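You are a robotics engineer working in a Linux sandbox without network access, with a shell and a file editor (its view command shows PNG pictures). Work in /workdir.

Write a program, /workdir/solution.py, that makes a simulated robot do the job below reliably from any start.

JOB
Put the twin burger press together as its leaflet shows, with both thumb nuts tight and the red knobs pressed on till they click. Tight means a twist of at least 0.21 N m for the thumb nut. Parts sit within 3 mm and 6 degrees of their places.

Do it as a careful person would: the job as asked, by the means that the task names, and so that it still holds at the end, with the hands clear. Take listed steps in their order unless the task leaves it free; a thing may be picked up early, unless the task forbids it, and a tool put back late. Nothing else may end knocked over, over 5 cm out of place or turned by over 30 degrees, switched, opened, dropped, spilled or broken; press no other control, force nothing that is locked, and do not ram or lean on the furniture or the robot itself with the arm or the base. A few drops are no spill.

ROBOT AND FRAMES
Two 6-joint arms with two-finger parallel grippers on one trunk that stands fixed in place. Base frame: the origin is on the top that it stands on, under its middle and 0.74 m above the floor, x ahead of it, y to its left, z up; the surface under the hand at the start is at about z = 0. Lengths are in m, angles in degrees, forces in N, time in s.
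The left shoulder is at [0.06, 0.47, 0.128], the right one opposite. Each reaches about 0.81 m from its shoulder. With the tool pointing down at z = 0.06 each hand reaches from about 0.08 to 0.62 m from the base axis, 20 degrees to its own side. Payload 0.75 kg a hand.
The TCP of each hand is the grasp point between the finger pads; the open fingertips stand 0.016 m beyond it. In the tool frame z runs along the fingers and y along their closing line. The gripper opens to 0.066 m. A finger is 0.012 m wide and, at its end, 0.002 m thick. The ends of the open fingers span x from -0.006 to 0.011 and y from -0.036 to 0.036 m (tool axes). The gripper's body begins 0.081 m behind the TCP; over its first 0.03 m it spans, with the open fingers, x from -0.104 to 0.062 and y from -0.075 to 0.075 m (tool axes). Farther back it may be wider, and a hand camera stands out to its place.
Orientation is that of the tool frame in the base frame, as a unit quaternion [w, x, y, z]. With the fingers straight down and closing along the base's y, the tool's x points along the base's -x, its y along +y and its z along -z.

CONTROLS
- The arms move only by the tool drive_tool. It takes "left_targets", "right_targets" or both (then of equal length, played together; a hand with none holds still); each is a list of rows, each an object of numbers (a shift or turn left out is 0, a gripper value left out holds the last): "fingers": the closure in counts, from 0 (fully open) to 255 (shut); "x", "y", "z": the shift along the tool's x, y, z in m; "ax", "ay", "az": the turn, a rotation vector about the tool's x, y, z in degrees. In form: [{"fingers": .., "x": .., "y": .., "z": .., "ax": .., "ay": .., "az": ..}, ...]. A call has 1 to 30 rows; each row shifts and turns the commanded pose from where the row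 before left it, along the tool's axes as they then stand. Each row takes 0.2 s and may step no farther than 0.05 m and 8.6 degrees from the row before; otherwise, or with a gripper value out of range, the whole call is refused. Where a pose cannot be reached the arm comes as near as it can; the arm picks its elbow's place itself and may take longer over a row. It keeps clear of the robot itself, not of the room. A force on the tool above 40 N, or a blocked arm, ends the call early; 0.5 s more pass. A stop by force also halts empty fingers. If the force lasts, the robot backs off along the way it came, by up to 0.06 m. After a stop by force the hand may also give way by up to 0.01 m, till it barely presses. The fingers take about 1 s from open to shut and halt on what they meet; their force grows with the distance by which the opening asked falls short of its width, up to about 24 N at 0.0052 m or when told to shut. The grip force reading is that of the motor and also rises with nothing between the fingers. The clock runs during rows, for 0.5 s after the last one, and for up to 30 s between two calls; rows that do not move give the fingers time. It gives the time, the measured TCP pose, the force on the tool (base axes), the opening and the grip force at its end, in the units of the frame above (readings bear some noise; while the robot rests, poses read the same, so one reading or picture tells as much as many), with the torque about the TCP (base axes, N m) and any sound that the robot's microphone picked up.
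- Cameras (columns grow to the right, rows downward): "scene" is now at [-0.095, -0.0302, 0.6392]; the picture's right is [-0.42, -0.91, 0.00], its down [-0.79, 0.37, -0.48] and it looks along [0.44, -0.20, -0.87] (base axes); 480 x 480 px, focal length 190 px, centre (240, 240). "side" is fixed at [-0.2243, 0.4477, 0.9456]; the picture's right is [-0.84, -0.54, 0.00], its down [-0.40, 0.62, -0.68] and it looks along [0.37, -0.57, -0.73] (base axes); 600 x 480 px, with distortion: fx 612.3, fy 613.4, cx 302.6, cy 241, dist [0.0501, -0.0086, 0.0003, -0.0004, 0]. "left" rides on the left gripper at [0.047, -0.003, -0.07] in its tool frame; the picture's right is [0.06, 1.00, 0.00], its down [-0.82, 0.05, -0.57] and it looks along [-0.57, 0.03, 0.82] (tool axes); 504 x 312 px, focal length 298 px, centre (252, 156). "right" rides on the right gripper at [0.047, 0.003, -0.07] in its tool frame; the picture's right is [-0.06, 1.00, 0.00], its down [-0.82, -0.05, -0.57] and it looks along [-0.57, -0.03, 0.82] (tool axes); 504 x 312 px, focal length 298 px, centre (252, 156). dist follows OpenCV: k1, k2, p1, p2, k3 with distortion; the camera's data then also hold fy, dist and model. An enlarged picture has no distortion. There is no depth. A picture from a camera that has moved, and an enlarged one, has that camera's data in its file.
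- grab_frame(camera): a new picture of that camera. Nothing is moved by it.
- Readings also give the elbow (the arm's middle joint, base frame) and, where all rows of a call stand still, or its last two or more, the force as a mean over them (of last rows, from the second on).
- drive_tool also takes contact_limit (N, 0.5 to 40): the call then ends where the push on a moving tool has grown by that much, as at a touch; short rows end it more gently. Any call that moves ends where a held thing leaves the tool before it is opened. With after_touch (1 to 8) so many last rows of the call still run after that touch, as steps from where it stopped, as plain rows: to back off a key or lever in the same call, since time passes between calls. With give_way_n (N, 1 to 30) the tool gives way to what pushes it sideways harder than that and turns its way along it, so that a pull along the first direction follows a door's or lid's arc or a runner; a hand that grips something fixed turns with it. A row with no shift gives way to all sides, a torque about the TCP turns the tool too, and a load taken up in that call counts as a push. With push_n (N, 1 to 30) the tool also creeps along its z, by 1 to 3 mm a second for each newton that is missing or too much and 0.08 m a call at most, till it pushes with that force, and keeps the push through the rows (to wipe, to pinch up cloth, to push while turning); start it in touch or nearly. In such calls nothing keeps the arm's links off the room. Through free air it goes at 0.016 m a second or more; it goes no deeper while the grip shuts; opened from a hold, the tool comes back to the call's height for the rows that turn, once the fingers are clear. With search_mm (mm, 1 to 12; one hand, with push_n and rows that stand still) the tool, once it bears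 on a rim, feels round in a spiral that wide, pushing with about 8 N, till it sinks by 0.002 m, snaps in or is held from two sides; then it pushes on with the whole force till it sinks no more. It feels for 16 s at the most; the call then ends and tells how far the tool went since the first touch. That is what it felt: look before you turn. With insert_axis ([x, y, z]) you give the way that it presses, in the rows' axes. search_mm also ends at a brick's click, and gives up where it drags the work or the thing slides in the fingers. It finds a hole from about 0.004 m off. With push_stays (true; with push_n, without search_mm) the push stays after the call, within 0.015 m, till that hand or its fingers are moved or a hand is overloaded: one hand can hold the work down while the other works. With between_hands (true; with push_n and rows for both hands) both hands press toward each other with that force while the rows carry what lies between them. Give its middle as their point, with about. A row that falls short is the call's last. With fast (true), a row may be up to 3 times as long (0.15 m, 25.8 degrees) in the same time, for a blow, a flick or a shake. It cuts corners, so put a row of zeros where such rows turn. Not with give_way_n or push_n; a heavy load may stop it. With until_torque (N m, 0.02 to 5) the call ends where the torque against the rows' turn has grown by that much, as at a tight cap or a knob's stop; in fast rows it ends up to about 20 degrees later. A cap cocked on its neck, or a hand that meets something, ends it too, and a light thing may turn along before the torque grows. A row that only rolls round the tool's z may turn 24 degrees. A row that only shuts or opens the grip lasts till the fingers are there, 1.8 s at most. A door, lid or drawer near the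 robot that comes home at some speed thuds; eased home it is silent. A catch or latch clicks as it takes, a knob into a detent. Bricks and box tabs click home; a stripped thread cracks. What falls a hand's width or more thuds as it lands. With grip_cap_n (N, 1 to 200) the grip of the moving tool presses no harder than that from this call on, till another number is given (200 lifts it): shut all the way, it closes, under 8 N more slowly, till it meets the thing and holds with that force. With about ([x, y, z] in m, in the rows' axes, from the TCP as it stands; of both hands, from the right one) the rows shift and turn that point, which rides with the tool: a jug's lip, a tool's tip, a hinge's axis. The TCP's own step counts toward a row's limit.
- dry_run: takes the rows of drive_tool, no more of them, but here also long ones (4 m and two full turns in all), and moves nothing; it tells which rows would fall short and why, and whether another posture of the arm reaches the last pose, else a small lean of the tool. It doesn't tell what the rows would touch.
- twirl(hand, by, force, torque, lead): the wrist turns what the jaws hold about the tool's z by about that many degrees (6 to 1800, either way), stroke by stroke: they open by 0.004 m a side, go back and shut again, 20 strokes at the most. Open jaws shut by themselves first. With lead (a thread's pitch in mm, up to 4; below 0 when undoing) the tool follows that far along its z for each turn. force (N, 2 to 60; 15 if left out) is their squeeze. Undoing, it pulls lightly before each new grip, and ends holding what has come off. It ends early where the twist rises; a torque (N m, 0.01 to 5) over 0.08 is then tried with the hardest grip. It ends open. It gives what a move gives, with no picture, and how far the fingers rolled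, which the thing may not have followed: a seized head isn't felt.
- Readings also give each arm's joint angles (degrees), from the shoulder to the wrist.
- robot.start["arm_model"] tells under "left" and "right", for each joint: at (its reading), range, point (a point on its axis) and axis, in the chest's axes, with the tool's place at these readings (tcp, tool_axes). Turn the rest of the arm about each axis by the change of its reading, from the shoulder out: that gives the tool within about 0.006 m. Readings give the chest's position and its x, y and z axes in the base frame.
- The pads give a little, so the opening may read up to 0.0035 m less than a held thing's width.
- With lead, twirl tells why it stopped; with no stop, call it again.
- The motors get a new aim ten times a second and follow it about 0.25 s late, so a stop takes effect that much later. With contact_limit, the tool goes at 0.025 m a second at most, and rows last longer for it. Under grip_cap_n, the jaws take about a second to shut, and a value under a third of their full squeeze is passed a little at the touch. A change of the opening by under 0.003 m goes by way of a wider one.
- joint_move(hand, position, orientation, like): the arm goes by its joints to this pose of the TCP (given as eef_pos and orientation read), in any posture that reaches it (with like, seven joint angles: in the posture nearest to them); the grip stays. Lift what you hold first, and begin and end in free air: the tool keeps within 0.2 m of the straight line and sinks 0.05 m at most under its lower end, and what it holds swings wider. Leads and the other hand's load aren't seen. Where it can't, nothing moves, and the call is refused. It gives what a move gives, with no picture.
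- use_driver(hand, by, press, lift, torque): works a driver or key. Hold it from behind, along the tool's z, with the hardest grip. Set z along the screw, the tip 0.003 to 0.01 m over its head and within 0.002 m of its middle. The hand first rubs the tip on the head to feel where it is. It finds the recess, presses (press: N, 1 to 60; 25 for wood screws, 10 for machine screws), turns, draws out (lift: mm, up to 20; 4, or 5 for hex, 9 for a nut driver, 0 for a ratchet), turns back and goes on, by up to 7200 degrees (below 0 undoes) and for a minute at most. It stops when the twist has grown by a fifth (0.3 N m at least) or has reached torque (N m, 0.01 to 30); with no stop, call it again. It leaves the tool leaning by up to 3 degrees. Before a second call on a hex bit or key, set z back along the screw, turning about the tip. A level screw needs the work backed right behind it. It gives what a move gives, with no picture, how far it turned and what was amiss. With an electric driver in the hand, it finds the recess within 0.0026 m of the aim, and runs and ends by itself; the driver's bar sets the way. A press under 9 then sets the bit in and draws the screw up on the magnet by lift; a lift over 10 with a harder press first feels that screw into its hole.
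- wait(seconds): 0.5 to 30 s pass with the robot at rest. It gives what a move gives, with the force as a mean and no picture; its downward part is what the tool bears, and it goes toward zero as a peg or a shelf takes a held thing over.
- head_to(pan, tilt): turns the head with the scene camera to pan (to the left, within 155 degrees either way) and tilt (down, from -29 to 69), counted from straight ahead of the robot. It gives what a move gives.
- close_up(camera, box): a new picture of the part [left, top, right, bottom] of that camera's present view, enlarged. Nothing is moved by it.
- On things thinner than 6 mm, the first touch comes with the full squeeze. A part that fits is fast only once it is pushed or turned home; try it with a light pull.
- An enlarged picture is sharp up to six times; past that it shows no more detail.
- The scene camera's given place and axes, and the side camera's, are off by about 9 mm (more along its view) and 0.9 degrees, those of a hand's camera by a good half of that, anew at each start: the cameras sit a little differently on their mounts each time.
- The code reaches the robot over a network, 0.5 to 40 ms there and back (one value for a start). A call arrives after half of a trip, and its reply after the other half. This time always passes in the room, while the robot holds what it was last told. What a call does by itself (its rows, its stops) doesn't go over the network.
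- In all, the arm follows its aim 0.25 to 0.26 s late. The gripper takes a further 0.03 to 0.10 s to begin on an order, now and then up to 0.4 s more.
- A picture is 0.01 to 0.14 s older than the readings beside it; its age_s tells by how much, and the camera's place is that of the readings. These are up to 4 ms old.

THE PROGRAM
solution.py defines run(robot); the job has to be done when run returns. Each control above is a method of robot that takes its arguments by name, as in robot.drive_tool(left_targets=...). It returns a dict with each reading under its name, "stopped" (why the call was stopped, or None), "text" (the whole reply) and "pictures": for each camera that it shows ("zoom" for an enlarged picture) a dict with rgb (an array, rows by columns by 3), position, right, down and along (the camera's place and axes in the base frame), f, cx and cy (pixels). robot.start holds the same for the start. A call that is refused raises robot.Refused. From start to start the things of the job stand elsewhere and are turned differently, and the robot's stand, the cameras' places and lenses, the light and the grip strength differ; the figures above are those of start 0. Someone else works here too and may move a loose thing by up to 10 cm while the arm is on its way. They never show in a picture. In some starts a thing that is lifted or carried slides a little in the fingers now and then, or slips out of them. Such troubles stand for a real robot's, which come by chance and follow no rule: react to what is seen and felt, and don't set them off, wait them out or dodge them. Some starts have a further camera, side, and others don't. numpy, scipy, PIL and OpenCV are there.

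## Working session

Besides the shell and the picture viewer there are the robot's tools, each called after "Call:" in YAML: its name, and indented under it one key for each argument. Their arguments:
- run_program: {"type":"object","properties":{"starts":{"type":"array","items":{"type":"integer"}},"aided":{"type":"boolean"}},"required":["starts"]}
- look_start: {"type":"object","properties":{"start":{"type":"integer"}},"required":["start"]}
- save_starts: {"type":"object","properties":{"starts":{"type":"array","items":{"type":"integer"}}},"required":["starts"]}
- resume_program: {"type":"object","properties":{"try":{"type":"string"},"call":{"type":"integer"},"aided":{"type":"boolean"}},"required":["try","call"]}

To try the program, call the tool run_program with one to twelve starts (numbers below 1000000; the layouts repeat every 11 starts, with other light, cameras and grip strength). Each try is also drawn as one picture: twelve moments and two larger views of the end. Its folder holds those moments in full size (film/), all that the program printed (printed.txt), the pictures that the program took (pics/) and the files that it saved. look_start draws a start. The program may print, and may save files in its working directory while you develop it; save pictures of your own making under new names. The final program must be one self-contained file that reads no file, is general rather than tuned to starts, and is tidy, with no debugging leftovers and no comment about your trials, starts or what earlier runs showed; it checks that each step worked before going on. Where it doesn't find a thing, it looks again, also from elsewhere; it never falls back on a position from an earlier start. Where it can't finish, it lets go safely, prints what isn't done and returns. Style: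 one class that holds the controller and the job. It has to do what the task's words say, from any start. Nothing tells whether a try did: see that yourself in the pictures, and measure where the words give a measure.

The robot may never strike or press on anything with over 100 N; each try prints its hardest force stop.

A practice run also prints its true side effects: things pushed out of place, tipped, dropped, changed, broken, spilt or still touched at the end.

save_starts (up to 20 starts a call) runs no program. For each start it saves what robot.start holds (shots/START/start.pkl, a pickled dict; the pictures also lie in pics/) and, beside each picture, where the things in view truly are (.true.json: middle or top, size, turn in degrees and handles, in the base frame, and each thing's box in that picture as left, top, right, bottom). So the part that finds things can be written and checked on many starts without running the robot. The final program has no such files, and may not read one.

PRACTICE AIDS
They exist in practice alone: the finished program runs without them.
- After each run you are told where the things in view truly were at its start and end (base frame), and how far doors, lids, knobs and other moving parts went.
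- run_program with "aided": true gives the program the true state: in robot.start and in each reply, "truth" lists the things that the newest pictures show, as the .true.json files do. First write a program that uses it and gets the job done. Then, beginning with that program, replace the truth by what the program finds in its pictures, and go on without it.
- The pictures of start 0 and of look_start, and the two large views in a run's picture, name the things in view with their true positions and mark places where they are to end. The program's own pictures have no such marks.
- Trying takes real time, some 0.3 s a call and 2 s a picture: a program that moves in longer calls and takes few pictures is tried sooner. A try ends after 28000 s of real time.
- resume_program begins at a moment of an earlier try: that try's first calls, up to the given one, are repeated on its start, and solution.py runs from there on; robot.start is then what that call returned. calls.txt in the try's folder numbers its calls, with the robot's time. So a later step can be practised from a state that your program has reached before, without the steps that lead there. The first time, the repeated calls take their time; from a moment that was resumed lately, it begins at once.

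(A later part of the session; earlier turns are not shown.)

```bash
cd /workdir && ls runs/060_start80; grep -c dry_run runs/060_start80/calls.txt; sed -n 780,900p runs/060_start80/calls.txt | cut -c1-220; cat dev/wrap.py
```

```text
calls.txt
film
film.png
pics
printed.txt
solution.py
50
780 981.9 s grab_frame
781 981.9 s close_up
782 982.1 s close_up
783 984.6 s drive_tool
784 984.6 s grab_frame
785 984.7 s close_up
786 985.9 s drive_tool
787 987.4 s drive_tool
788 989.2 s drive_tool
789 990.9 s drive_tool
790 992.4 s drive_tool
791 993.8 s drive_tool
792 995.7 s drive_tool
793 995.7 s grab_frame
794 995.8 s close_up
795 997.2 s drive_tool
796 997.2 s grab_frame
797 997.3 s close_up
798 998.9 s drive_tool
799 999.0 s dry_run
800 1000.7 s drive_tool
801 1000.7 s grab_frame
802 1000.8 s close_up
803 1002.6 s drive_tool
804 1004.3 s drive_tool
805 1006.1 s drive_tool
806 1007.8 s drive_tool
807 1009.3 s drive_tool
808 1010.7 s drive_tool
809 1011.8 s drive_tool
810 1012.9 s drive_tool
811 1014.9 s drive_tool
812 1018.5 s drive_tool
813 1018.5 s close_up
814 1020.5 s drive_tool
815 1020.6 s dry_run
816 1023.8 s drive_tool
817 1023.8 s grab_frame
818 1023.9 s close_up
819 1024.0 s close_up
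820 1026.5 s drive_tool
821 1026.5 s grab_frame
822 1026.6 s close_up
823 1027.8 s drive_tool
824 1029.5 s drive_tool
825 1030.7 s drive_tool
826 1031.8 s drive_tool
827 1033.5 s drive_tool
828 1035.3 s drive_tool
829 1036.8 s drive_tool
830 1038.1 s drive_tool
831 1040.1 s drive_tool
832 1040.1 s grab_frame
833 1040.1 s close_up
834 1041.5 s drive_tool
835 1041.6 s grab_frame
836 1041.6 s close_up
837 1043.2 s drive_tool
838 1043.3 s dry_run
839 1045.1 s drive_tool
840 1045.1 s grab_frame
841 1045.1 s close_up
842 1046.9 s drive_tool
843 1048.7 s drive_tool
844 1050.4 s drive_tool
845 1052.2 s drive_tool
846 1053.5 s drive_tool
847 1054.6 s drive_tool
848 1056.2 s drive_tool
849 1058.1 s drive_tool
850 1061.7 s drive_tool
851 1061.8 s close_up
852 1063.6 s drive_tool
853 1063.7 s dry_run
854 1066.9 s drive_tool
855 1067.0 s grab_frame
856 1067.0 s close_up
857 1067.1 s close_up
858 1069.7 s drive_tool
859 1069.7 s grab_frame
860 1069.7 s close_up
861 1070.9 s drive_tool
862 1072.5 s drive_tool
863 1073.6 s drive_tool
864 1075.3 s drive_tool
865 1077.1 s drive_tool
866 1078.8 s drive_tool
867 1080.1 s drive_tool
868 1082.1 s drive_tool
869 1082.1 s grab_frame
870 1082.1 s close_up
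871 1083.6 s drive_tool
872 1083.6 s grab_frame
873 1083.6 s close_up
874 1085.2 s drive_tool
875 1085.3 s dry_run
876 1087.0 s drive_tool
877 1087.1 s grab_frame
878 1087.1 s close_up
879 1088.9 s drive_tool
880 1090.7 s drive_tool
881 1092.4 s drive_tool
882 1094.1 s drive_tool
883 1095.7 s drive_tool
884 1097.0 s drive_tool
885 1098.1 s drive_tool
886 1099.3 s drive_tool
887 1101.2 s drive_tool
888 1104.8 s drive_tool
889 1104.9 s close_up
890 1106.7 s drive_tool
891 1106.8 s dry_run
892 1110.1 s drive_tool
893 1110.1 s grab_frame
894 1110.1 s close_up
895 1110.3 s close_up
896 1112.8 s drive_tool
897 1112.8 s grab_frame
898 1112.9 s close_up
899 1114.1 s drive_tool
900 1115.6 s drive_tool
"""Development wrapper: logs calls, fits and moves of press.PressAssembler."""
import sys,pickle,traceback,time,os,json
sys.path[:0]=['/workdir','/workdir/dev']
import numpy as np, cv2
from press import *
np.set_printoptions(suppress=True,linewidth=200,precision=1)
def overlay(A,p,things):
    im=p.rgb[...,::-1].copy();m=A.open_view(p)
    for t in things:
        if t.pose is None: continue
        o=A.outline(p,t,m)
        if len(o.scale)<4: continue
        off,w=A.nearest_edges(p,o,.5*MM)
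        for (a,b),k in zip(o.pixels,w): cv2.circle(im,(int(a*16),int(b*16)),10,(255,0,255) if k>.25 else (255,255,0),-1,cv2.LINE_AA,4)
    return im
class Dev(PressAssembler):
    def __init__(s,robot):
        s.f=open('log.txt','w',buffering=1);s.n=0;s.depth=0;s.k=0;s.t0=time.time();os.makedirs('ov',exist_ok=True);s.raw=[];s.shares=[];super().__init__(robot)
    def say(s,*a): print(f'{s.n:4d} {s.reading["clock"]:6.1f}',' '*s.depth,*a,file=s.f)
    def call(s,control,**k):
        r=super().call(control,**k);s.n+=1
        s.raw.append((s.n,control,k,{a:b for a,b in r.items() if a not in('pictures','truth')}))
        t=r['text']
        if control=='dry_run':
            if 'fall short' in t: s.say('DRY',t[29:120].replace('\n',' | '))
        elif control not in('grab_frame','close_up'):
            extra=[l for l in t.split('\n') if not l.startswith(('left_','right_','chest','head pan','clock','right joints allow','left joints allow','stops so far'))]
            if extra or 'push_n' in k: s.say('CALL',control,{a:b for a,b in k.items() if 'targets' not in a},' | '.join(extra)[:330],'tool',s.where('hand')[:3,3]/MM,'open',r['right_grip_width'])
        return r
    def match(s,*a):
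        r=super().match(*a);s.shares.append(r[0]);return r
    def fit(s,pictures,t,*a): return s.logged(super().fit,pictures,t,*a)
    def follow_up(s,pictures,t,*a): return s.logged(super().follow_up,pictures,t,*a)
    def logged(s,f,pictures,t,*args):
        b=s.frame(t,pictures[0].joints)[0]
        ok=f(pictures,t,*args);s.k+=1
        a=s.frame(t,pictures[0].joints)[0];loc=t.pose
        s.say(f'fit#{s.k} {t.kind}','ok' if ok else 'NO',' '.join(f'{x:.2f}' for x in s.shares),'at',a[:3,3]/MM,'d',(a-b)[:3,3]/MM,'tilt',a[:2,2]/DEG,*(['in hand',loc[:3,3]/MM,f'{np.arccos(min(1,-loc[2,2]))/DEG:.0f}'] if t.carrier=='hand' else ['on base',loc[:3,3]/MM] if t.carrier is s.base else []),f'yaw {heading(a[:3,0])/DEG:.1f}'*(t.kind=='base'));s.shares=[]
        if pictures[0].joints is not None:
            sel=pictures[:2] if len(pictures)<5 else pictures[1:4:2]
            cv2.imwrite(f'ov/{s.k:03d}.jpg',np.hstack([overlay(s,p,[t]) for p in sel]),[1,88])
        return ok
    def follow(s,postures):
        try: super().follow(postures)
        finally:
            e=s.where('hand');g=chain(postures[-1])[-1]
            s.say('move',len(postures),'to',g[:3,3]/MM,'err',(e-g)[:3,3]/MM,f'lag {abs(s.lag).max()/DEG:.1f}','F',np.array(s.reading.get('right_mean force',s.reading['right_contact_force'])))
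    def choose(s,tools,costs,opening,retreat,ignore=(),load=None,**k):
        t=super().choose(tools,costs,opening,retreat,ignore,load,**k)
        s.say('choose',None if t is None else f'q {solve_arm(t)/DEG} lean {np.arccos(min(1,-t[2,2]))/DEG:.0f} room {s.clearance(solve_arm(t),opening,ignore,load):.2f}');return t
    def grip(s,o):
        super().grip(o);s.say(f'grip {o/MM:.0f} -> {s.opening()/MM:.1f}')
    def roll(s,a,**k):
        t=super().roll(a,**k);s.say(f'roll {a/DEG:.0f} twist',t and round(t,2),'tool',s.where('hand')[:3,3]/MM);return t
    def miss(s,part,frame):
        m=super().miss(part,frame)
        if m[0]<.03 and not any(part is x for x in s.fitted.values()): s.say('miss',np.array(m)/[MM,MM,DEG])
        return m
    def try_poses(s,pictures,t,frames,*a):
        t0=time.time();sh,fr=super().try_poses(pictures,t,frames,*a);top=sorted(s.shares)[::-1][:3];s.shares=[];s.k+=1
        if fr is None: s.say('try none');return sh,fr
        s.say(f'try#{s.k} {t.kind} n={len(frames)} {time.time()-t0:.0f}s',f'{sh:.2f} tilt {np.arccos(fr[2,2].clip(-1,1))/DEG:.0f} yaw {heading(fr[:3,2])/DEG:.0f} {(fr[:3,3]/MM).round().astype(int)} top {max(top):.2f}')
        old=t.pose;t.pose=inverse(s.where(t.carrier))@fr
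        cv2.imwrite(f'ov/{s.k:03d}.jpg',np.hstack([overlay(s,p,[t]) for p in pictures[:3]]),[1,88]);t.pose=old
        return sh,fr
    def way_to(s,tool):
        w,r=super().way_to(tool)
        if r<.3: s.say(f'TIGHT way {r:.2f} to',tool[:3,3]/MM)
        return w,r
    def lay(s,part,frame):
        s.say('LAY',part.kind,frame[:3,3]/MM,f'tilt {np.arccos(frame[2,2].clip(-1,1))/DEG:.0f} yaw {heading(frame[:3,2])/DEG:.0f}');super().lay(part,frame)
    def blots(s,pictures,part):
        r=super().blots(pictures,part)
        if r: s.say('blots',part.kind,*[(x/MM).round().astype(int) for x in r])
        return r
    def rule_out_empty_ring(s,pictures,part):
        if part.kind=='disc' and part.pose is not None:
            v,pts=s.table_view(pictures),apply(s.where(part),part.shape.hull*[.5,.5,1])
            s.say(f'GREEN {s.behind(v.green,v.eye,pts).mean():.2f} of {s.behind(1.*v.covered,v.eye,pts).mean():.2f}')
        super().rule_out_empty_ring(pictures,part)
    def forget(s,t):
        s.say('FORGET',t.kind);super().forget(t)
def traced(name):
    def f(s,*a,**k):
        s.say('>>',name,*[getattr(x,'kind',x) for x in a if not isinstance(x,(np.ndarray,list))]);s.depth+=1
        try: return getattr(super(Dev,s),name)(*a,**k)
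        except RuntimeError as e:
            if not getattr(e,'said',0): s.say('!!',name,e);e.said=1
            raise
        finally: s.depth-=1
    setattr(Dev,name,f)
for n in('survey','calibrate','take','insert','lower_in','set_aside','let_go','do_step','tighten','press_on','recover','search','examine','back_off','seek_on_press','stand_up','reseat','mend_rings','withdraw','draw_clear'):
    if hasattr(PressAssembler,n): traced(n)
def snapshot(A):
    st={k:v for k,v in A.__dict__.items() if k not in('robot','f','raw','setbacks')}
    st['first_survey']=[SimpleNamespace(**{k:v for k,v in vars(p).items() if k not in('slopes','grain')}) for p in A.first_survey]
    st['reading']={k:v for k,v in A.reading.items() if k!='pictures'}
    os.makedirs('state',exist_ok=True);pickle.dump(st,open(f'state/{A.n}.pkl','wb'))
def _do_step(s,*a,_f=Dev.do_step):
    snapshot(s);return _f(s,*a)
Dev.do_step=_do_step
def restore(A,run,n):
    st=pickle.load(open(f'/workdir/runs/{run}/state/{n}.pkl','rb'))
    for k in('t0','depth'): st.pop(k,None)
    A.__dict__.update(st);A.n=n;A.reading=A.robot.start
    for t in A.things:
        t.shape=SHAPES[t.kind];t.number=[id(x) for x in A.things].index(id(t))
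        for k,v in vars(A.fresh).items(): t.__dict__.setdefault(k,v)
    if np.ndim(A.wall)==0: A.wall=pose(A.wall*EY);A.map_room()
def go_on(A,steps=99):
    try:
        for st in [st for st in STEPS if st not in A.fitted][:steps]: A.do_step(*st)
    except RuntimeError as e: print('Giving up',e)
    A.withdraw()
def run(robot,job=Dev.assemble,state=None,cls=Dev):
    A=cls(robot);A.fresh=SimpleNamespace(**vars(A.base))
    import shutil;shutil.copy('/workdir/press.py','press.py')
    if state: restore(A,*state)
    else: pickle.dump(dict(robot.start),open('start.pkl','wb'))
    try: job(A)
    except Exception as e:
        A.say(traceback.format_exc());print('CRASHED',repr(e)[:150])
    finally:
        A.say('errors',A.errors[:6]/DEG,A.errors[6:9]/MM,'wall',A.distance_to_wall(SHOULDER),'real',time.time()-A.t0)
        pickle.dump(A.raw,open('raw.pkl','wb'))
```

```bash
cd /workdir && cat src/a_head.py
```

```text
"""Assembles the twin burger press with the right arm.

The head camera surveys the table. The hand camera then fits edge models of the parts to its
pictures, and one Kalman filter keeps the parts' poses together with the errors of the arm and of
the camera mounts. Lengths are in metres and angles in radians; the shape tables are in millimetres.
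"""
import itertools
from types import SimpleNamespace

import cv2
import numpy as np
from scipy import ndimage, stats
from scipy.spatial.transform import Rotation

MM, DEG = 1e-3, np.pi / 180
EX, EY, EZ = np.eye(3)


def pose(place=(0, 0, 0), turn=(0, 0, 0)):
    """The 4 x 4 pose with this origin and rotation vector."""
    result = np.eye(4)
    result[:3, :3] = cv2.Rodrigues(np.asarray(turn, float))[0]
    result[:3, 3] = place
    return result


def turn_of(frame):
    return Rotation.from_matrix(frame[:3, :3]).as_rotvec()


def apply(frame, points):
    """Points of a frame in the world; a stack of frames gives a stack of them."""
    origin = frame[:3, 3] if frame.ndim == 2 else frame[..., None, :3, 3]
    return np.asarray(points) @ np.swapaxes(frame[..., :3, :3], -1, -2) + origin


def inverse(frame):
    return np.linalg.inv(frame)


def unit(vectors):
    return vectors / (np.linalg.norm(vectors, axis=-1, keepdims=True) + 1e-12)


def wrap(angle, period=2 * np.pi):
    return (angle + period / 2) % period - period / 2


def heading(vector):
    return np.arctan2(vector[1], vector[0])


def twists(frame):
    """World twists (shift, turn) of unit shifts along and unit turns about a frame's axes."""
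    axes, origin = frame[:3, :3], frame[:3, 3]
    return np.block([[axes, np.cross(origin, axes.T).T], [np.zeros((3, 3)), axes]])


# An edge is a list of samples: point, tangent, the normals of the two faces that meet there and the
# radius of its rounding. An edge with normals counts only where it is part of the outline.

def samples(points, tangents, first=(0, 0, 0), second=(0, 0, 0), rounding=0.):
    columns = np.broadcast_arrays(points * MM, tangents, first, second)
    return np.column_stack([*columns, np.full(len(points), rounding * MM)])


def rim(radius, z, x=0, facing=0, rounding=0.):
    angles = np.linspace(0, 2 * np.pi, int(20 + 2 * radius), endpoint=False)
    out = np.column_stack([np.cos(angles), np.sin(angles), 0 * angles])
    points = (radius - rounding) * out + [x, 0, z - facing * rounding]
    return samples(points, np.cross(EZ, out), out * abs(facing), facing * EZ, rounding)


def line(start, end, first=(0, 0, 0), second=(0, 0, 0), rounding=0., step=4):
    start, end = np.array(start, float), np.array(end, float)
    count = max(3, int(np.linalg.norm(end - start) / step))
    return samples(np.linspace(start, end, count), unit(end - start), first, second, rounding)


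def rod(radius, low, high, x=0):
    ends = (x, 0, low), (x, 0, high)
    return np.vstack([line(*ends, rounding=radius), line(*ends[::-1], rounding=radius)])


def border(half_x, half_y, z, facing=0, rounding=0.):
    sides = []
    for out, along, reach, span in (EX, EY, half_x, half_y), (EY, EX, half_y, half_x):
        for sign in 1, -1:
            middle = sign * out * (reach - rounding) + (z - facing * rounding) * EZ
            run = along * (span - rounding - 2)
            sides.append(line(middle - run, middle + run, sign * out * abs(facing), facing * EZ, rounding))
    return sides


def shape(edges, tubes=(), slab=None):
    """Each edge is matched as one feature. Tubes (x, radius, bore, low, high) and a slab (half x, half y,
    height) are the solid parts, and the hull is points on those."""
    features = np.concatenate([np.full(len(edge), number) for number, edge in enumerate(edges)])
    hull = [rim(radius, z, x)[::3] for x, radius, _, *ends in tubes for z in ends]
    if slab is not None:
        hull += [side[::3] for z in (0, slab[2]) for side in border(*slab[:2], z)]
    return SimpleNamespace(edges=np.vstack(edges), features=features, tubes=np.reshape(tubes, (-1, 5)) * MM,
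                           slab=None if slab is None else np.array(slab) * MM, hull=np.vstack(hull or edges)[:, :3])


def body_of(model):
    """The middle and the half width of a shape's slab, or else of its first tube."""
    if model.slab is not None:
        return model.slab[2] / 2 * EZ, model.slab[1]
    return model.tubes[0, 3:].mean() * EZ, model.tubes[0, 1]


def finger(side):
    """The outline of a fingertip as the hand camera sees it, drawn at an opening of twice HALF_GAP."""
    strokes = np.array([[[-9.6, 2.1, -6.3], [-1.9, 0, 14.8]], [[-0.6, -0.15, 15.8], [7.6, -0.05, 15.9]],
                        [[9.05, 3.4, 12], [11.85, 10.25, -2.8]]])
    return np.vstack([line(*stroke, step=1.1) for stroke in (strokes + HALF_GAP * EY) * [1, side, 1]])


HALF_GAP = 10
SEATS, POSTS = (-36, 36), (-88, 88)
SHAPES = {
    "fingers": shape([finger(1), finger(-1)]),
    "base": shape(
        border(104.85, 44.8, 16.85, 1, 2.55)
        + [np.vstack([rim(30.5, 17.4, x), rim(32.1, 22.85, x), rim(34.2, 22.85, x)]) for x in SEATS]
        + [np.vstack([rim(8.05, 80.25, x), rim(3, 102.3, x), rod(7.95, 30, 76, x), rod(3.95, 84, 99, x)])
           for x in POSTS],
        [(x, 34.5, 31, 17, 22) for x in SEATS] + [(x, 8, 0, 17, 80) for x in POSTS]
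        + [(x, 3.7, 0, 80, 101.5) for x in POSTS], (103.8, 43.8, 16)),
    "ring": shape([np.vstack([rim(29.75, 32.05), rim(27, 31), rim(27, 1.2), rod(30.15, 3, 29)])],
                  [(0, 30, 27, 0, 31)]),
    "disc": shape([np.vstack([rim(26.2, 10.1, 0, 1, 2.1), rim(26.2, -0.1, 0, -1, 2.1)])], [(0, 25.6, 0, 0.6, 9.4)]),
    "plunger": shape([np.vstack([rim(26.3, 16), rim(26.3, 0.1, 0, -1, 2)]),
                      np.vstack([rod(6, 22, 78), rim(6.05, 80.9, 0, 1), rod(4, 83, 92), rim(2.8, 94.6)])],
                     [(0, 25.8, 0, 1, 16), (0, 6, 0, 16, 80), (0, 3.8, 0, 80, 93)]),
    "bridge": shape(border(101.95, 13.85, 9.75) + [rim(6.8, 9.75, x) for x in SEATS]
                    + [rim(4.65, 9.75, x) for x in POSTS], slab=(102, 14, 10)),
    "nut": shape([np.vstack([rim(14.55, 15.05), rim(4.15, 15.05), rim(14.3, 4.3, 0, -1), rim(8.7, 0), rim(4.75, 0)])],
                 [(0, 14.3, 4.2, 4.5, 15), (0, 8.7, 3.6, 0, 4.5)]),
    "knob": shape([np.vstack([rim(15.8, 23.85, 0, 1, 3.3), rim(15.8, 12.9, 0, -1, 1.5), rim(9.7, 0), rim(4.4, 0),
                              rod(9.7, 2, 10)])],
                  [(0, 15.3, 0, 13.5, 22), (0, 9.7, 0, 0, 13.5)]),
}
FEATURES = max(model.features.max() for model in SHAPES.values()) + 1

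# How each kind shows from above: its colour, the height of the face that has it, and that face's
# size as a radius or as half length and half width.
FACES = {"base": ("green", 17, (105, 45)), "bridge": ("pale", 10, (102, 14)), "plunger": ("pale", 13, 26),
         "disc": ("pale", 10, 26), "ring": ("pale", 32, 28.5), "nut": ("dark", 12, 15), "knob": ("red", 19, 16)}

# The parts in the leaflet's order. On the part: the width that the fingers hold, its height, and the
# height of the fingertips. How much wider they open to let go, and the leans that the hand may have.
# For its underside, above the table: where it must pass into a narrow fit, the depth to which the hand
# brings it and where it rests. Its distance from the press's middle, and the kind of part that it goes
# into or onto where that is loose itself.
HANDLING = {kind: SimpleNamespace(**dict(zip(
    ("width", "height", "grip", "slack", "leans", "gates", "depth", "rest", "pitch", "mate"), row)))
    for kind, row in {
        "ring": (60, 32, 15, 6, (-18, 18), (23,), 17, 17, 36, None),
        "disc": (52, 10, 4.6, 4, (-3, 3), (49,), 46.2, 17, 36, "ring"),
        "plunger": (12, 95, 48, 12, (-6, 18), (49,), 27, 27, 36, "ring"),
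        "bridge": (28, 10, 2.5, 12, (-18, 18), (121.5, 108, 102), 80, 80, 0, None),
        "nut": (29.5, 15, 6.5, 12, (-12, 12), (102.3,), 98.5, 90, 88, None),
        "knob": (32, 26, 13, 12, (-6, 6), (121.5,), 115, 111.5, 36, "plunger")}.items()}
STEPS = [(kind, side) for kind, handling in HANDLING.items() for side in ((1, -1) if handling.pitch else (0,))]

# The width of a plunger's pin, the height at which its rod ends, and the grips that serve where the usual
# one is out of reach.
PIN_WIDTH, ROD_END, HIGH_GRIPS = 8, 81, (66, 88)

# The nuts' thread pitch in mm, the push of a touch in N, and how far the bridge is drawn out of a tight spot.
THREAD, TOUCH, PULL = 1.25, 5, 0.06

# In N m: the twist that is tight, that aimed at, the wrist's own drag and the most that its reading is off.
TIGHT, TWIST, DRAG, JITTER = 0.21, 0.3, 0.04, 0.12

# The share of its edges that a newly found thing must show.
CERTAIN = {"base": 0.55, "ring": 0.62, "disc": 0.62, "plunger": 0.45, "bridge": 0.75, "nut": 0.7, "knob": 0.76}

# Doubts about a pose: sideways and upward in mm, tilt and turn in degrees.
STEADY, NUDGED, LYING = (0.25, 0.1, 0.25, 0.25), (0.8, 0, 0, 0.5), (8, 0.05, 0.05, 4)
SEATED, SLID, ASKEW, FALLEN = (0.45, 0.15, 0.25, 0.3), (2, 2, 3, 3), (6, 6, 10, 8), (10, 10, 15, 5)

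# The ways in which a fallen part may point: headings and tilts.
ATTITUDES = [(yaw, tilt) for tilt in np.linspace(0, np.pi, 9)
             for yaw in np.linspace(0, 2 * np.pi, int(16 * np.sin(tilt)) + 1, endpoint=False)]

SHOULDER = np.array([0.06, -0.47, 0.128])
LINKS = np.array([SHOULDER, [0, 0, 0], [0.05955, 0, 0.3], [0, 0, 0.3], [0, 0, 0], [0, 0, 0]])
AXES = np.array([EZ, EY, EY, EZ, EY, EZ])
TOOL_LENGTH, TIP, OPEN = 0.2, 0.016, 0.066
PINCH = np.array([0.003, 0, TIP])
STILL = {"z": 0.}
MOUNT = pose([0.0473, 0.0028, -0.07], np.array([-26.88, -28.52, 90.17]) * DEG)

# The outline of one finger in the tool's frame, with y counted outward from its pad.
FINGER = np.array([[-26, 6.7, -52], [-1.55, -0.15, 15.8], [8.55, -0.05, 15.9], [8.3, 1.7, 15.9], [15.2, 18.2, -20],
                   [25.8, 6.8, -46.7], [22, 34, -50]])

# The joints' working ranges, and how far each must be led to overcome its friction.
LIMITS = np.array([[-90, -100, 24, -170, 12, -170], [130, 66, 172, 170, 122, 170]]) * DEG
FRICTION = np.array([0.13, 0.8, 0.36, 0.16, 0.22, 0.18]) * DEG

# Balls (x, y, z, radius) that enclose a finger, with y counted from its pad, and the rest of the hand.
FINGER_BALLS = np.array([[0.5, 1.5, 14, 2], [6.5, 1.5, 14, 2], [-2, 4.5, 3, 4], [7, 4.5, 3, 4], [-4, 8, -12, 7],
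                         [7, 8, -12, 7], [-8, 13, -30, 11], [9, 13, -30, 11], [-12, 18, -55, 15], [12, 18, -55, 15]])
HAND_BALLS = np.array([[x, y, -97, 17] for x in (-25, 10) for y in (-60, -30, 0, 30, 60)]
                      + [[47, 0, -77, 16], [-80, 0, -106, 27], [-55, 0, -115, 25], [0, 0, -135, 36], [0, 0, -195, 36]])

# Those that enclose the back of the elbow, in metres in the upper arm's frame.
ELBOW_BALLS = np.array([[0, -0.04, 0.3, 0.036], [0, 0.04, 0.3, 0.036]])

# The arm's foot, whose rim stands clear of the table.
FOOT_RADIUS, FOOT_PLACE = 125, SHOULDER * [1, 1, 0]
FOOT = shape([rim(FOOT_RADIUS, 14)], [(0, FOOT_RADIUS - 4, 0, 14, 30)])

# The robot's own shoulder and neck: x, y, radius and height.
COLUMNS = np.array([[0.06, -0.47, 0.108, 0.09], [0.06, -0.47, 0.07, 0.17], [-0.06, -0.47, 0.055, 0.09],
                    [0, 0, 0.048, 0.04], [-0.01, 0, 0.035, 0.7]])

# Where the filter's state keeps the errors of the arm's joints and of the two cameras' mounts.
# Six entries for each thing follow.
JOINTS, HAND_CAMERA, HEAD_CAMERA = slice(0, 6), slice(6, 12), slice(12, 18)

# The map of the table: rows run along x and columns along y.
CELL = 1.5 * MM
MAP_X, MAP_Y = np.arange(-0.12, 0.70, CELL), np.arange(-0.76, 0.32, CELL)
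GRID = np.dstack(np.meshgrid(MAP_X, MAP_Y, 0, indexing="ij"))
WORK_AREA = (abs(GRID[..., 0] - 0.28) < 0.36) & (GRID[..., 1] < 0.24)
VOXEL = 4 * CELL


def chain(joints):
    """The frames of the arm's six joints and of the tool; joints may be a stack of postures."""
    joints = np.asarray(joints)
    frame, frames = np.eye(4), []
    for link, axis, angle in zip(LINKS, AXES, np.moveaxis(joints, -1, 0)):
        step = np.tile(pose(link), angle.shape + (1, 1))
        i, j = (0, 1) if axis[2] else (2, 0)
        step[..., i, i] = step[..., j, j] = np.cos(angle)
        step[..., j, i], step[..., i, j] = np.sin(angle), -np.sin(angle)
        frame = frame @ step
        frames.append(frame)
    return frames + [frame @ pose(TOOL_LENGTH * EZ)]


def solve_arm(tool):
    """The elbow-up posture for a tool pose, or for a stack of them; stretched where out of reach."""
    wrist = tool[..., :3, 3] - TOOL_LENGTH * tool[..., :3, 2] - SHOULDER
    upper, fore, crank = np.linalg.norm(LINKS[2]), LINKS[3, 2], np.arctan2(LINKS[2, 0], LINKS[2, 2])
    waist, out = np.arctan2(wrist[..., 1], wrist[..., 0]), np.hypot(wrist[..., 0], wrist[..., 1])
    bend = np.arccos(np.clip((out ** 2 + wrist[..., 2] ** 2 - upper ** 2 - fore ** 2) / (2 * upper * fore), -1, 1))
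    pitch = np.arctan2(out, wrist[..., 2]) - np.arctan2(fore * np.sin(bend), upper + fore * np.cos(bend))
    arm = np.stack([waist, pitch - crank, bend + crank], -1)
    forearm = chain(np.concatenate([arm, 0 * arm], -1))[2]
    rest = np.swapaxes(forearm[..., :3, :3], -1, -2) @ tool[..., :3, :3]
    hand = [np.arctan2(rest[..., 1, 2], rest[..., 0, 2]), np.arccos(np.clip(rest[..., 2, 2], -1, 1)),
            np.arctan2(rest[..., 2, 1], -rest[..., 2, 0])]
    return np.concatenate([arm, np.stack(hand, -1)], -1)


def blend(start, end, count):
    """Poses on the straight way from one to another, the first left out."""
    turn = turn_of(inverse(start) @ end)
    return np.array([pose((end - start)[:3, 3] * share) @ start @ pose(turn=turn * share)
                     for share in np.arange(1, count + 1) / count])


def pointing(place, yaw, lean=0., local=(0, 0, 0)):
    """The tool pose, fingers down, that has its point local at this place; a lean tips them along the yaw."""
    return pose(place, yaw * EZ) @ pose(turn=(np.pi - lean) * EY) @ pose(-np.asarray(local))


def sample(image, points):
    """Interpolated values of an image at points given as (column, row)."""
    points = np.asarray(points, np.float32)
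    return cv2.remap(image, points[..., 0], points[..., 1], cv2.INTER_LINEAR)
```

```bash
cd /workdir && printf "import sys\nsys.path.insert(0,'/workdir/dev')\nfrom wrap import run\n" > solution.py
```

```text
(no output)
```

Call:
run_program:
  starts: [78,80,79,83]

```text
start 78: the program ran to its end; ended at 1171 s after 945 calls; force stops 0; side effects: none; picture: runs/061_start78/film.png
truly, at the start (base frame, m): press base middle [0.26, -0.176, 0.051], turned -92.0 degrees; press bridge middle [0.058, -0.16, 0.005], turned 148.0 degrees; mould ring middle [0.278, 0.097, 0.016], turned 138.0 degrees; mould disc middle [0.385, 0.095, 0.005], turned -8.0 degrees; press plunger middle [0.173, -0.36, 0.047], turned 40.0 degrees; mould ring middle [0.397, -0.037, 0.016], turned 97.0 degrees; mould disc middle [0.191, 0.076, 0.005], turned -98.0 degrees; press plunger middle [0.231, -0.479, 0.047], turned -174.0 degrees; thumb nut middle [0.047, -0.338, 0.008], turned -101.0 degrees; push knob middle [0.301, -0.332, 0.013], turned -109.0 degrees; thumb nut middle [0.347, -0.194, 0.008], turned 27.0 degrees; push knob middle [0.352, -0.465, 0.013], turned 35.0 degrees; pump spout middle [0.259, 0.178, 0.011], turned -90.0 degrees; pump spout middle [0.369, 0.178, 0.011], turned -90.0 degrees; pump barrel middle [0.321, 0.265, 0.067], turned 90.0 degrees; pump plunger middle [0.273, 0.265, 0.061], turned 90.0 degrees
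truly, at the end (base frame, m): press base middle [0.258, -0.176, 0.051], turned -91.0 degrees; press bridge middle [0.259, -0.177, 0.085], turned 89.0 degrees; mould ring middle [0.26, -0.14, 0.033], turned 114.0 degrees; mould disc middle [0.26, -0.14, 0.022], turned -110.0 degrees; press plunger middle [0.261, -0.14, 0.074], turned 136.0 degrees; mould ring middle [0.258, -0.212, 0.033], turned 96.0 degrees; mould disc middle [0.258, -0.212, 0.022], turned -102.0 degrees; press plunger middle [0.259, -0.212, 0.074], turned -106.0 degrees; thumb nut middle [0.256, -0.264, 0.097], turned -157.0 degrees; push knob middle [0.261, -0.14, 0.125], turned -170.0 degrees; thumb nut middle [0.26, -0.088, 0.097], turned -94.0 degrees; push knob middle [0.259, -0.212, 0.125], turned 104.0 degrees; pump stand middle [0.283, 0.41, 0.02], turned -90.0 degrees; pump barrel middle [0.321, 0.265, 0.067], turned 90.0 degrees; pump barrel middle [0.369, 0.265, 0.067], turned 90.0 degrees; pump plunger middle [0.273, 0.265, 0.061], turned 90.0 degrees
Setback with a disc: the disc is not where it was.
The press is put together.

start 80: the program ran to its end; ended at 1331 s after 1087 calls; force stops 0; side effects: none; picture: runs/061_start80/film.png
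truly, at the start (base frame, m): press base middle [0.239, -0.25, 0.051], turned -85.0 degrees; press bridge middle [0.316, 0.026, 0.005], turned -33.0 degrees; mould ring middle [0.359, -0.244, 0.016], turned -102.0 degrees; mould disc middle [0.095, 0.016, 0.005], turned 113.0 degrees; press plunger middle [0.268, -0.455, 0.047], turned 170.0 degrees; mould ring middle [0.082, -0.3, 0.016], turned 158.0 degrees; mould disc middle [0.087, -0.132, 0.005], turned 146.0 degrees; press plunger middle [0.375, -0.145, 0.047], turned 161.0 degrees; thumb nut middle [0.184, -0.514, 0.008], turned 81.0 degrees; push knob middle [0.335, -0.368, 0.013], turned -174.0 degrees; thumb nut middle [0.304, -0.531, 0.008], turned 118.0 degrees; push knob middle [0.37, -0.449, 0.013], turned 3.0 degrees; mustard jar middle [0.29, 0.565, 0.053], turned -93.0 degrees; sauce pump leaflet middle [0.599, 0.41, 0.133], turned -90.0 degrees; pump stand middle [0.283, 0.41, 0.02], turned -90.0 degrees; pump barrel middle [0.369, 0.265, 0.067], turned 90.0 degrees
truly, at the end (base frame, m): press base middle [0.237, -0.251, 0.051], turned -85.0 degrees; press bridge middle [0.237, -0.252, 0.085], turned -85.0 degrees; mould ring middle [0.234, -0.215, 0.033], turned 174.0 degrees; mould disc middle [0.235, -0.216, 0.022], turned 9.0 degrees; press plunger middle [0.241, -0.287, 0.074], turned -153.0 degrees; mould ring middle [0.241, -0.287, 0.033], turned 125.0 degrees; mould disc middle [0.24, -0.287, 0.022], turned 121.0 degrees; press plunger middle [0.235, -0.215, 0.074], turned 48.0 degrees; thumb nut middle [0.229, -0.163, 0.097], turned 56.0 degrees; push knob middle [0.235, -0.215, 0.125], turned 104.0 degrees; thumb nut middle [0.246, -0.338, 0.097], turned 54.0 degrees; push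 knob middle [0.372, -0.451, 0.013], turned -41.0 degrees; sauce pump leaflet middle [0.599, 0.41, 0.133], turned -90.0 degrees; pump stand middle [0.283, 0.41, 0.02], turned -90.0 degrees; pump barrel middle [0.369, 0.265, 0.067], turned 90.0 degrees; pump barrel middle [0.321, 0.265, 0.067], turned 90.0 degrees
Setback with a ring: the ring is not where it was.
Setback with a knob: there is no room to put the knob in.
Setback with a knob: there is no room to put the knob in.
Setback with a knob: there is no room to put the knob in.
Setback with a knob: there is no room to put the knob in.
Setback with a knob: there is no room to put the knob in.
Setback with a knob: there is no room to put the knob in.
Setback with a knob: there is no room to put the knob in.
Setback with a knob: there is no room to put the knob in.
Setback with a knob: there is no room to put the knob in.
Giving up: the knob could not be fitted.
Not fitted: knob.

start 79: the program ran to its end; ended at 1043 s after 851 calls; force stops 0; side effects: none; picture: runs/061_start79/film.png
truly, at the start (base frame, m): press base middle [0.34, -0.202, 0.051], turned 96.0 degrees; press bridge middle [0.037, -0.3, 0.005], turned 86.0 degrees; mould ring middle [0.149, -0.043, 0.016], turned -151.0 degrees; mould disc middle [0.224, -0.186, 0.005], turned -105.0 degrees; press plunger middle [0.16, -0.573, 0.047], turned -58.0 degrees; mould ring middle [0.22, 0.054, 0.016], turned -176.0 degrees; mould disc middle [0.394, 0.007, 0.005], turned -170.0 degrees; press plunger middle [0.165, -0.402, 0.047], turned 108.0 degrees; thumb nut middle [0.486, -0.439, 0.008], turned -6.0 degrees; push knob middle [0.2, -0.334, 0.013], turned -147.0 degrees; thumb nut middle [0.39, -0.478, 0.008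], turned -165.0 degrees; push knob middle [0.326, -0.507, 0.013], turned 119.0 degrees; ketchup jar middle [0.24, 0.515, 0.053], turned -86.0 degrees; pump stand middle [0.333, 0.36, 0.02], turned -90.0 degrees; pump barrel middle [0.419, 0.215, 0.067], turned 90.0 degrees; pump barrel middle [0.371, 0.215, 0.067], turned 90.0 degrees
truly, at the end (base frame, m): press base middle [0.338, -0.203, 0.051], turned 96.0 degrees; press bridge middle [0.338, -0.204, 0.085], turned 96.0 degrees; mould ring middle [0.342, -0.239, 0.033], turned -162.0 degrees; mould disc middle [0.341, -0.238, 0.022], turned -121.0 degrees; press plunger middle [0.343, -0.239, 0.074], turned 49.0 degrees; mould ring middle [0.335, -0.167, 0.033], turned 69.0 degrees; mould disc middle [0.334, -0.167, 0.022], turned 17.0 degrees; press plunger middle [0.335, -0.167, 0.074], turned 24.0 degrees; thumb nut middle [0.328, -0.116, 0.097], turned -120.0 degrees; push knob middle [0.335, -0.167, 0.125], turned 109.0 degrees; thumb nut middle [0.347, -0.291, 0.097], turned -128.0 degrees; push knob middle [0.343, -0.239, 0.125], turned -157.0 degrees; pump stand middle [0.333, 0.36, 0.02], turned -90.0 degrees; pump barrel middle [0.419, 0.215, 0.067], turned 90.0 degrees; pump barrel middle [0.371, 0.215, 0.067], turned 90.0 degrees; drip pan middle [0.216, 0.36, 0.008], turned -92.0 degrees
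Setback with a ring: the ring is not where it was.
The press is put together.

start 83: the program ran to its end; ended at 1029 s after 815 calls; force stops 0; side effects: none; picture: runs/061_start83/film.png
truly, at the start (base frame, m): press base middle [0.303, -0.265, 0.051], turned -93.0 degrees; press bridge middle [0.212, -0.268, 0.005], turned -89.0 degrees; mould ring middle [0.319, -0.104, 0.016], turned 90.0 degrees; mould disc middle [0.289, -0.005, 0.005], turned 26.0 degrees; press plunger middle [0.311, -0.502, 0.047], turned 116.0 degrees; mould ring middle [0.101, -0.288, 0.016], turned 144.0 degrees; mould disc middle [0.15, 0.115, 0.005], turned -43.0 degrees; press plunger middle [0.158, -0.548, 0.047], turned -123.0 degrees; thumb nut middle [0.401, -0.219, 0.008], turned -122.0 degrees; push knob middle [0.399, -0.364, 0.013], turned 172.0 degrees; thumb nut middle [0.361, -0.42, 0.008], turned -23.0 degrees; push knob middle [0.499, -0.457, 0.013], turned 34.0 degrees; mustard jar middle [0.34, 0.515, 0.053], turned -93.0 degrees; pump stand middle [0.333, 0.36, 0.02], turned -90.0 degrees; ketchup jar middle [0.24, 0.515, 0.053], turned -86.0 degrees; screw collar middle [0.325, 0.603, 0.009], turned 90.0 degrees
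truly, at the end (base frame, m): press base middle [0.303, -0.265, 0.051], turned -93.0 degrees; press bridge middle [0.302, -0.265, 0.085], turned -92.0 degrees; mould ring middle [0.301, -0.301, 0.033], turned 78.0 degrees; mould disc middle [0.301, -0.3, 0.022], turned 15.0 degrees; press plunger middle [0.305, -0.229, 0.074], turned 54.0 degrees; mould ring middle [0.305, -0.229, 0.033], turned 13.0 degrees; mould disc middle [0.305, -0.229, 0.022], turned 125.0 degrees; press plunger middle [0.302, -0.301, 0.074], turned -14.0 degrees; thumb nut middle [0.307, -0.177, 0.097], turned 86.0 degrees; push knob middle [0.305, -0.228, 0.125], turned 81.0 degrees; thumb nut middle [0.298, -0.353, 0.097], turned 13.0 degrees; push knob middle [0.302, -0.301, 0.125], turned 103.0 degrees; mustard jar middle [0.34, 0.515, 0.053], turned -93.0 degrees; pump stand middle [0.333, 0.36, 0.02], turned -90.0 degrees; ketchup jar middle [0.24, 0.515, 0.053], turned -86.0 degrees; screw collar middle [0.325, 0.603, 0.009], turned 90.0 degrees
Setback with a plunger: the fingers met something at the plunger.
The press is put together.
```

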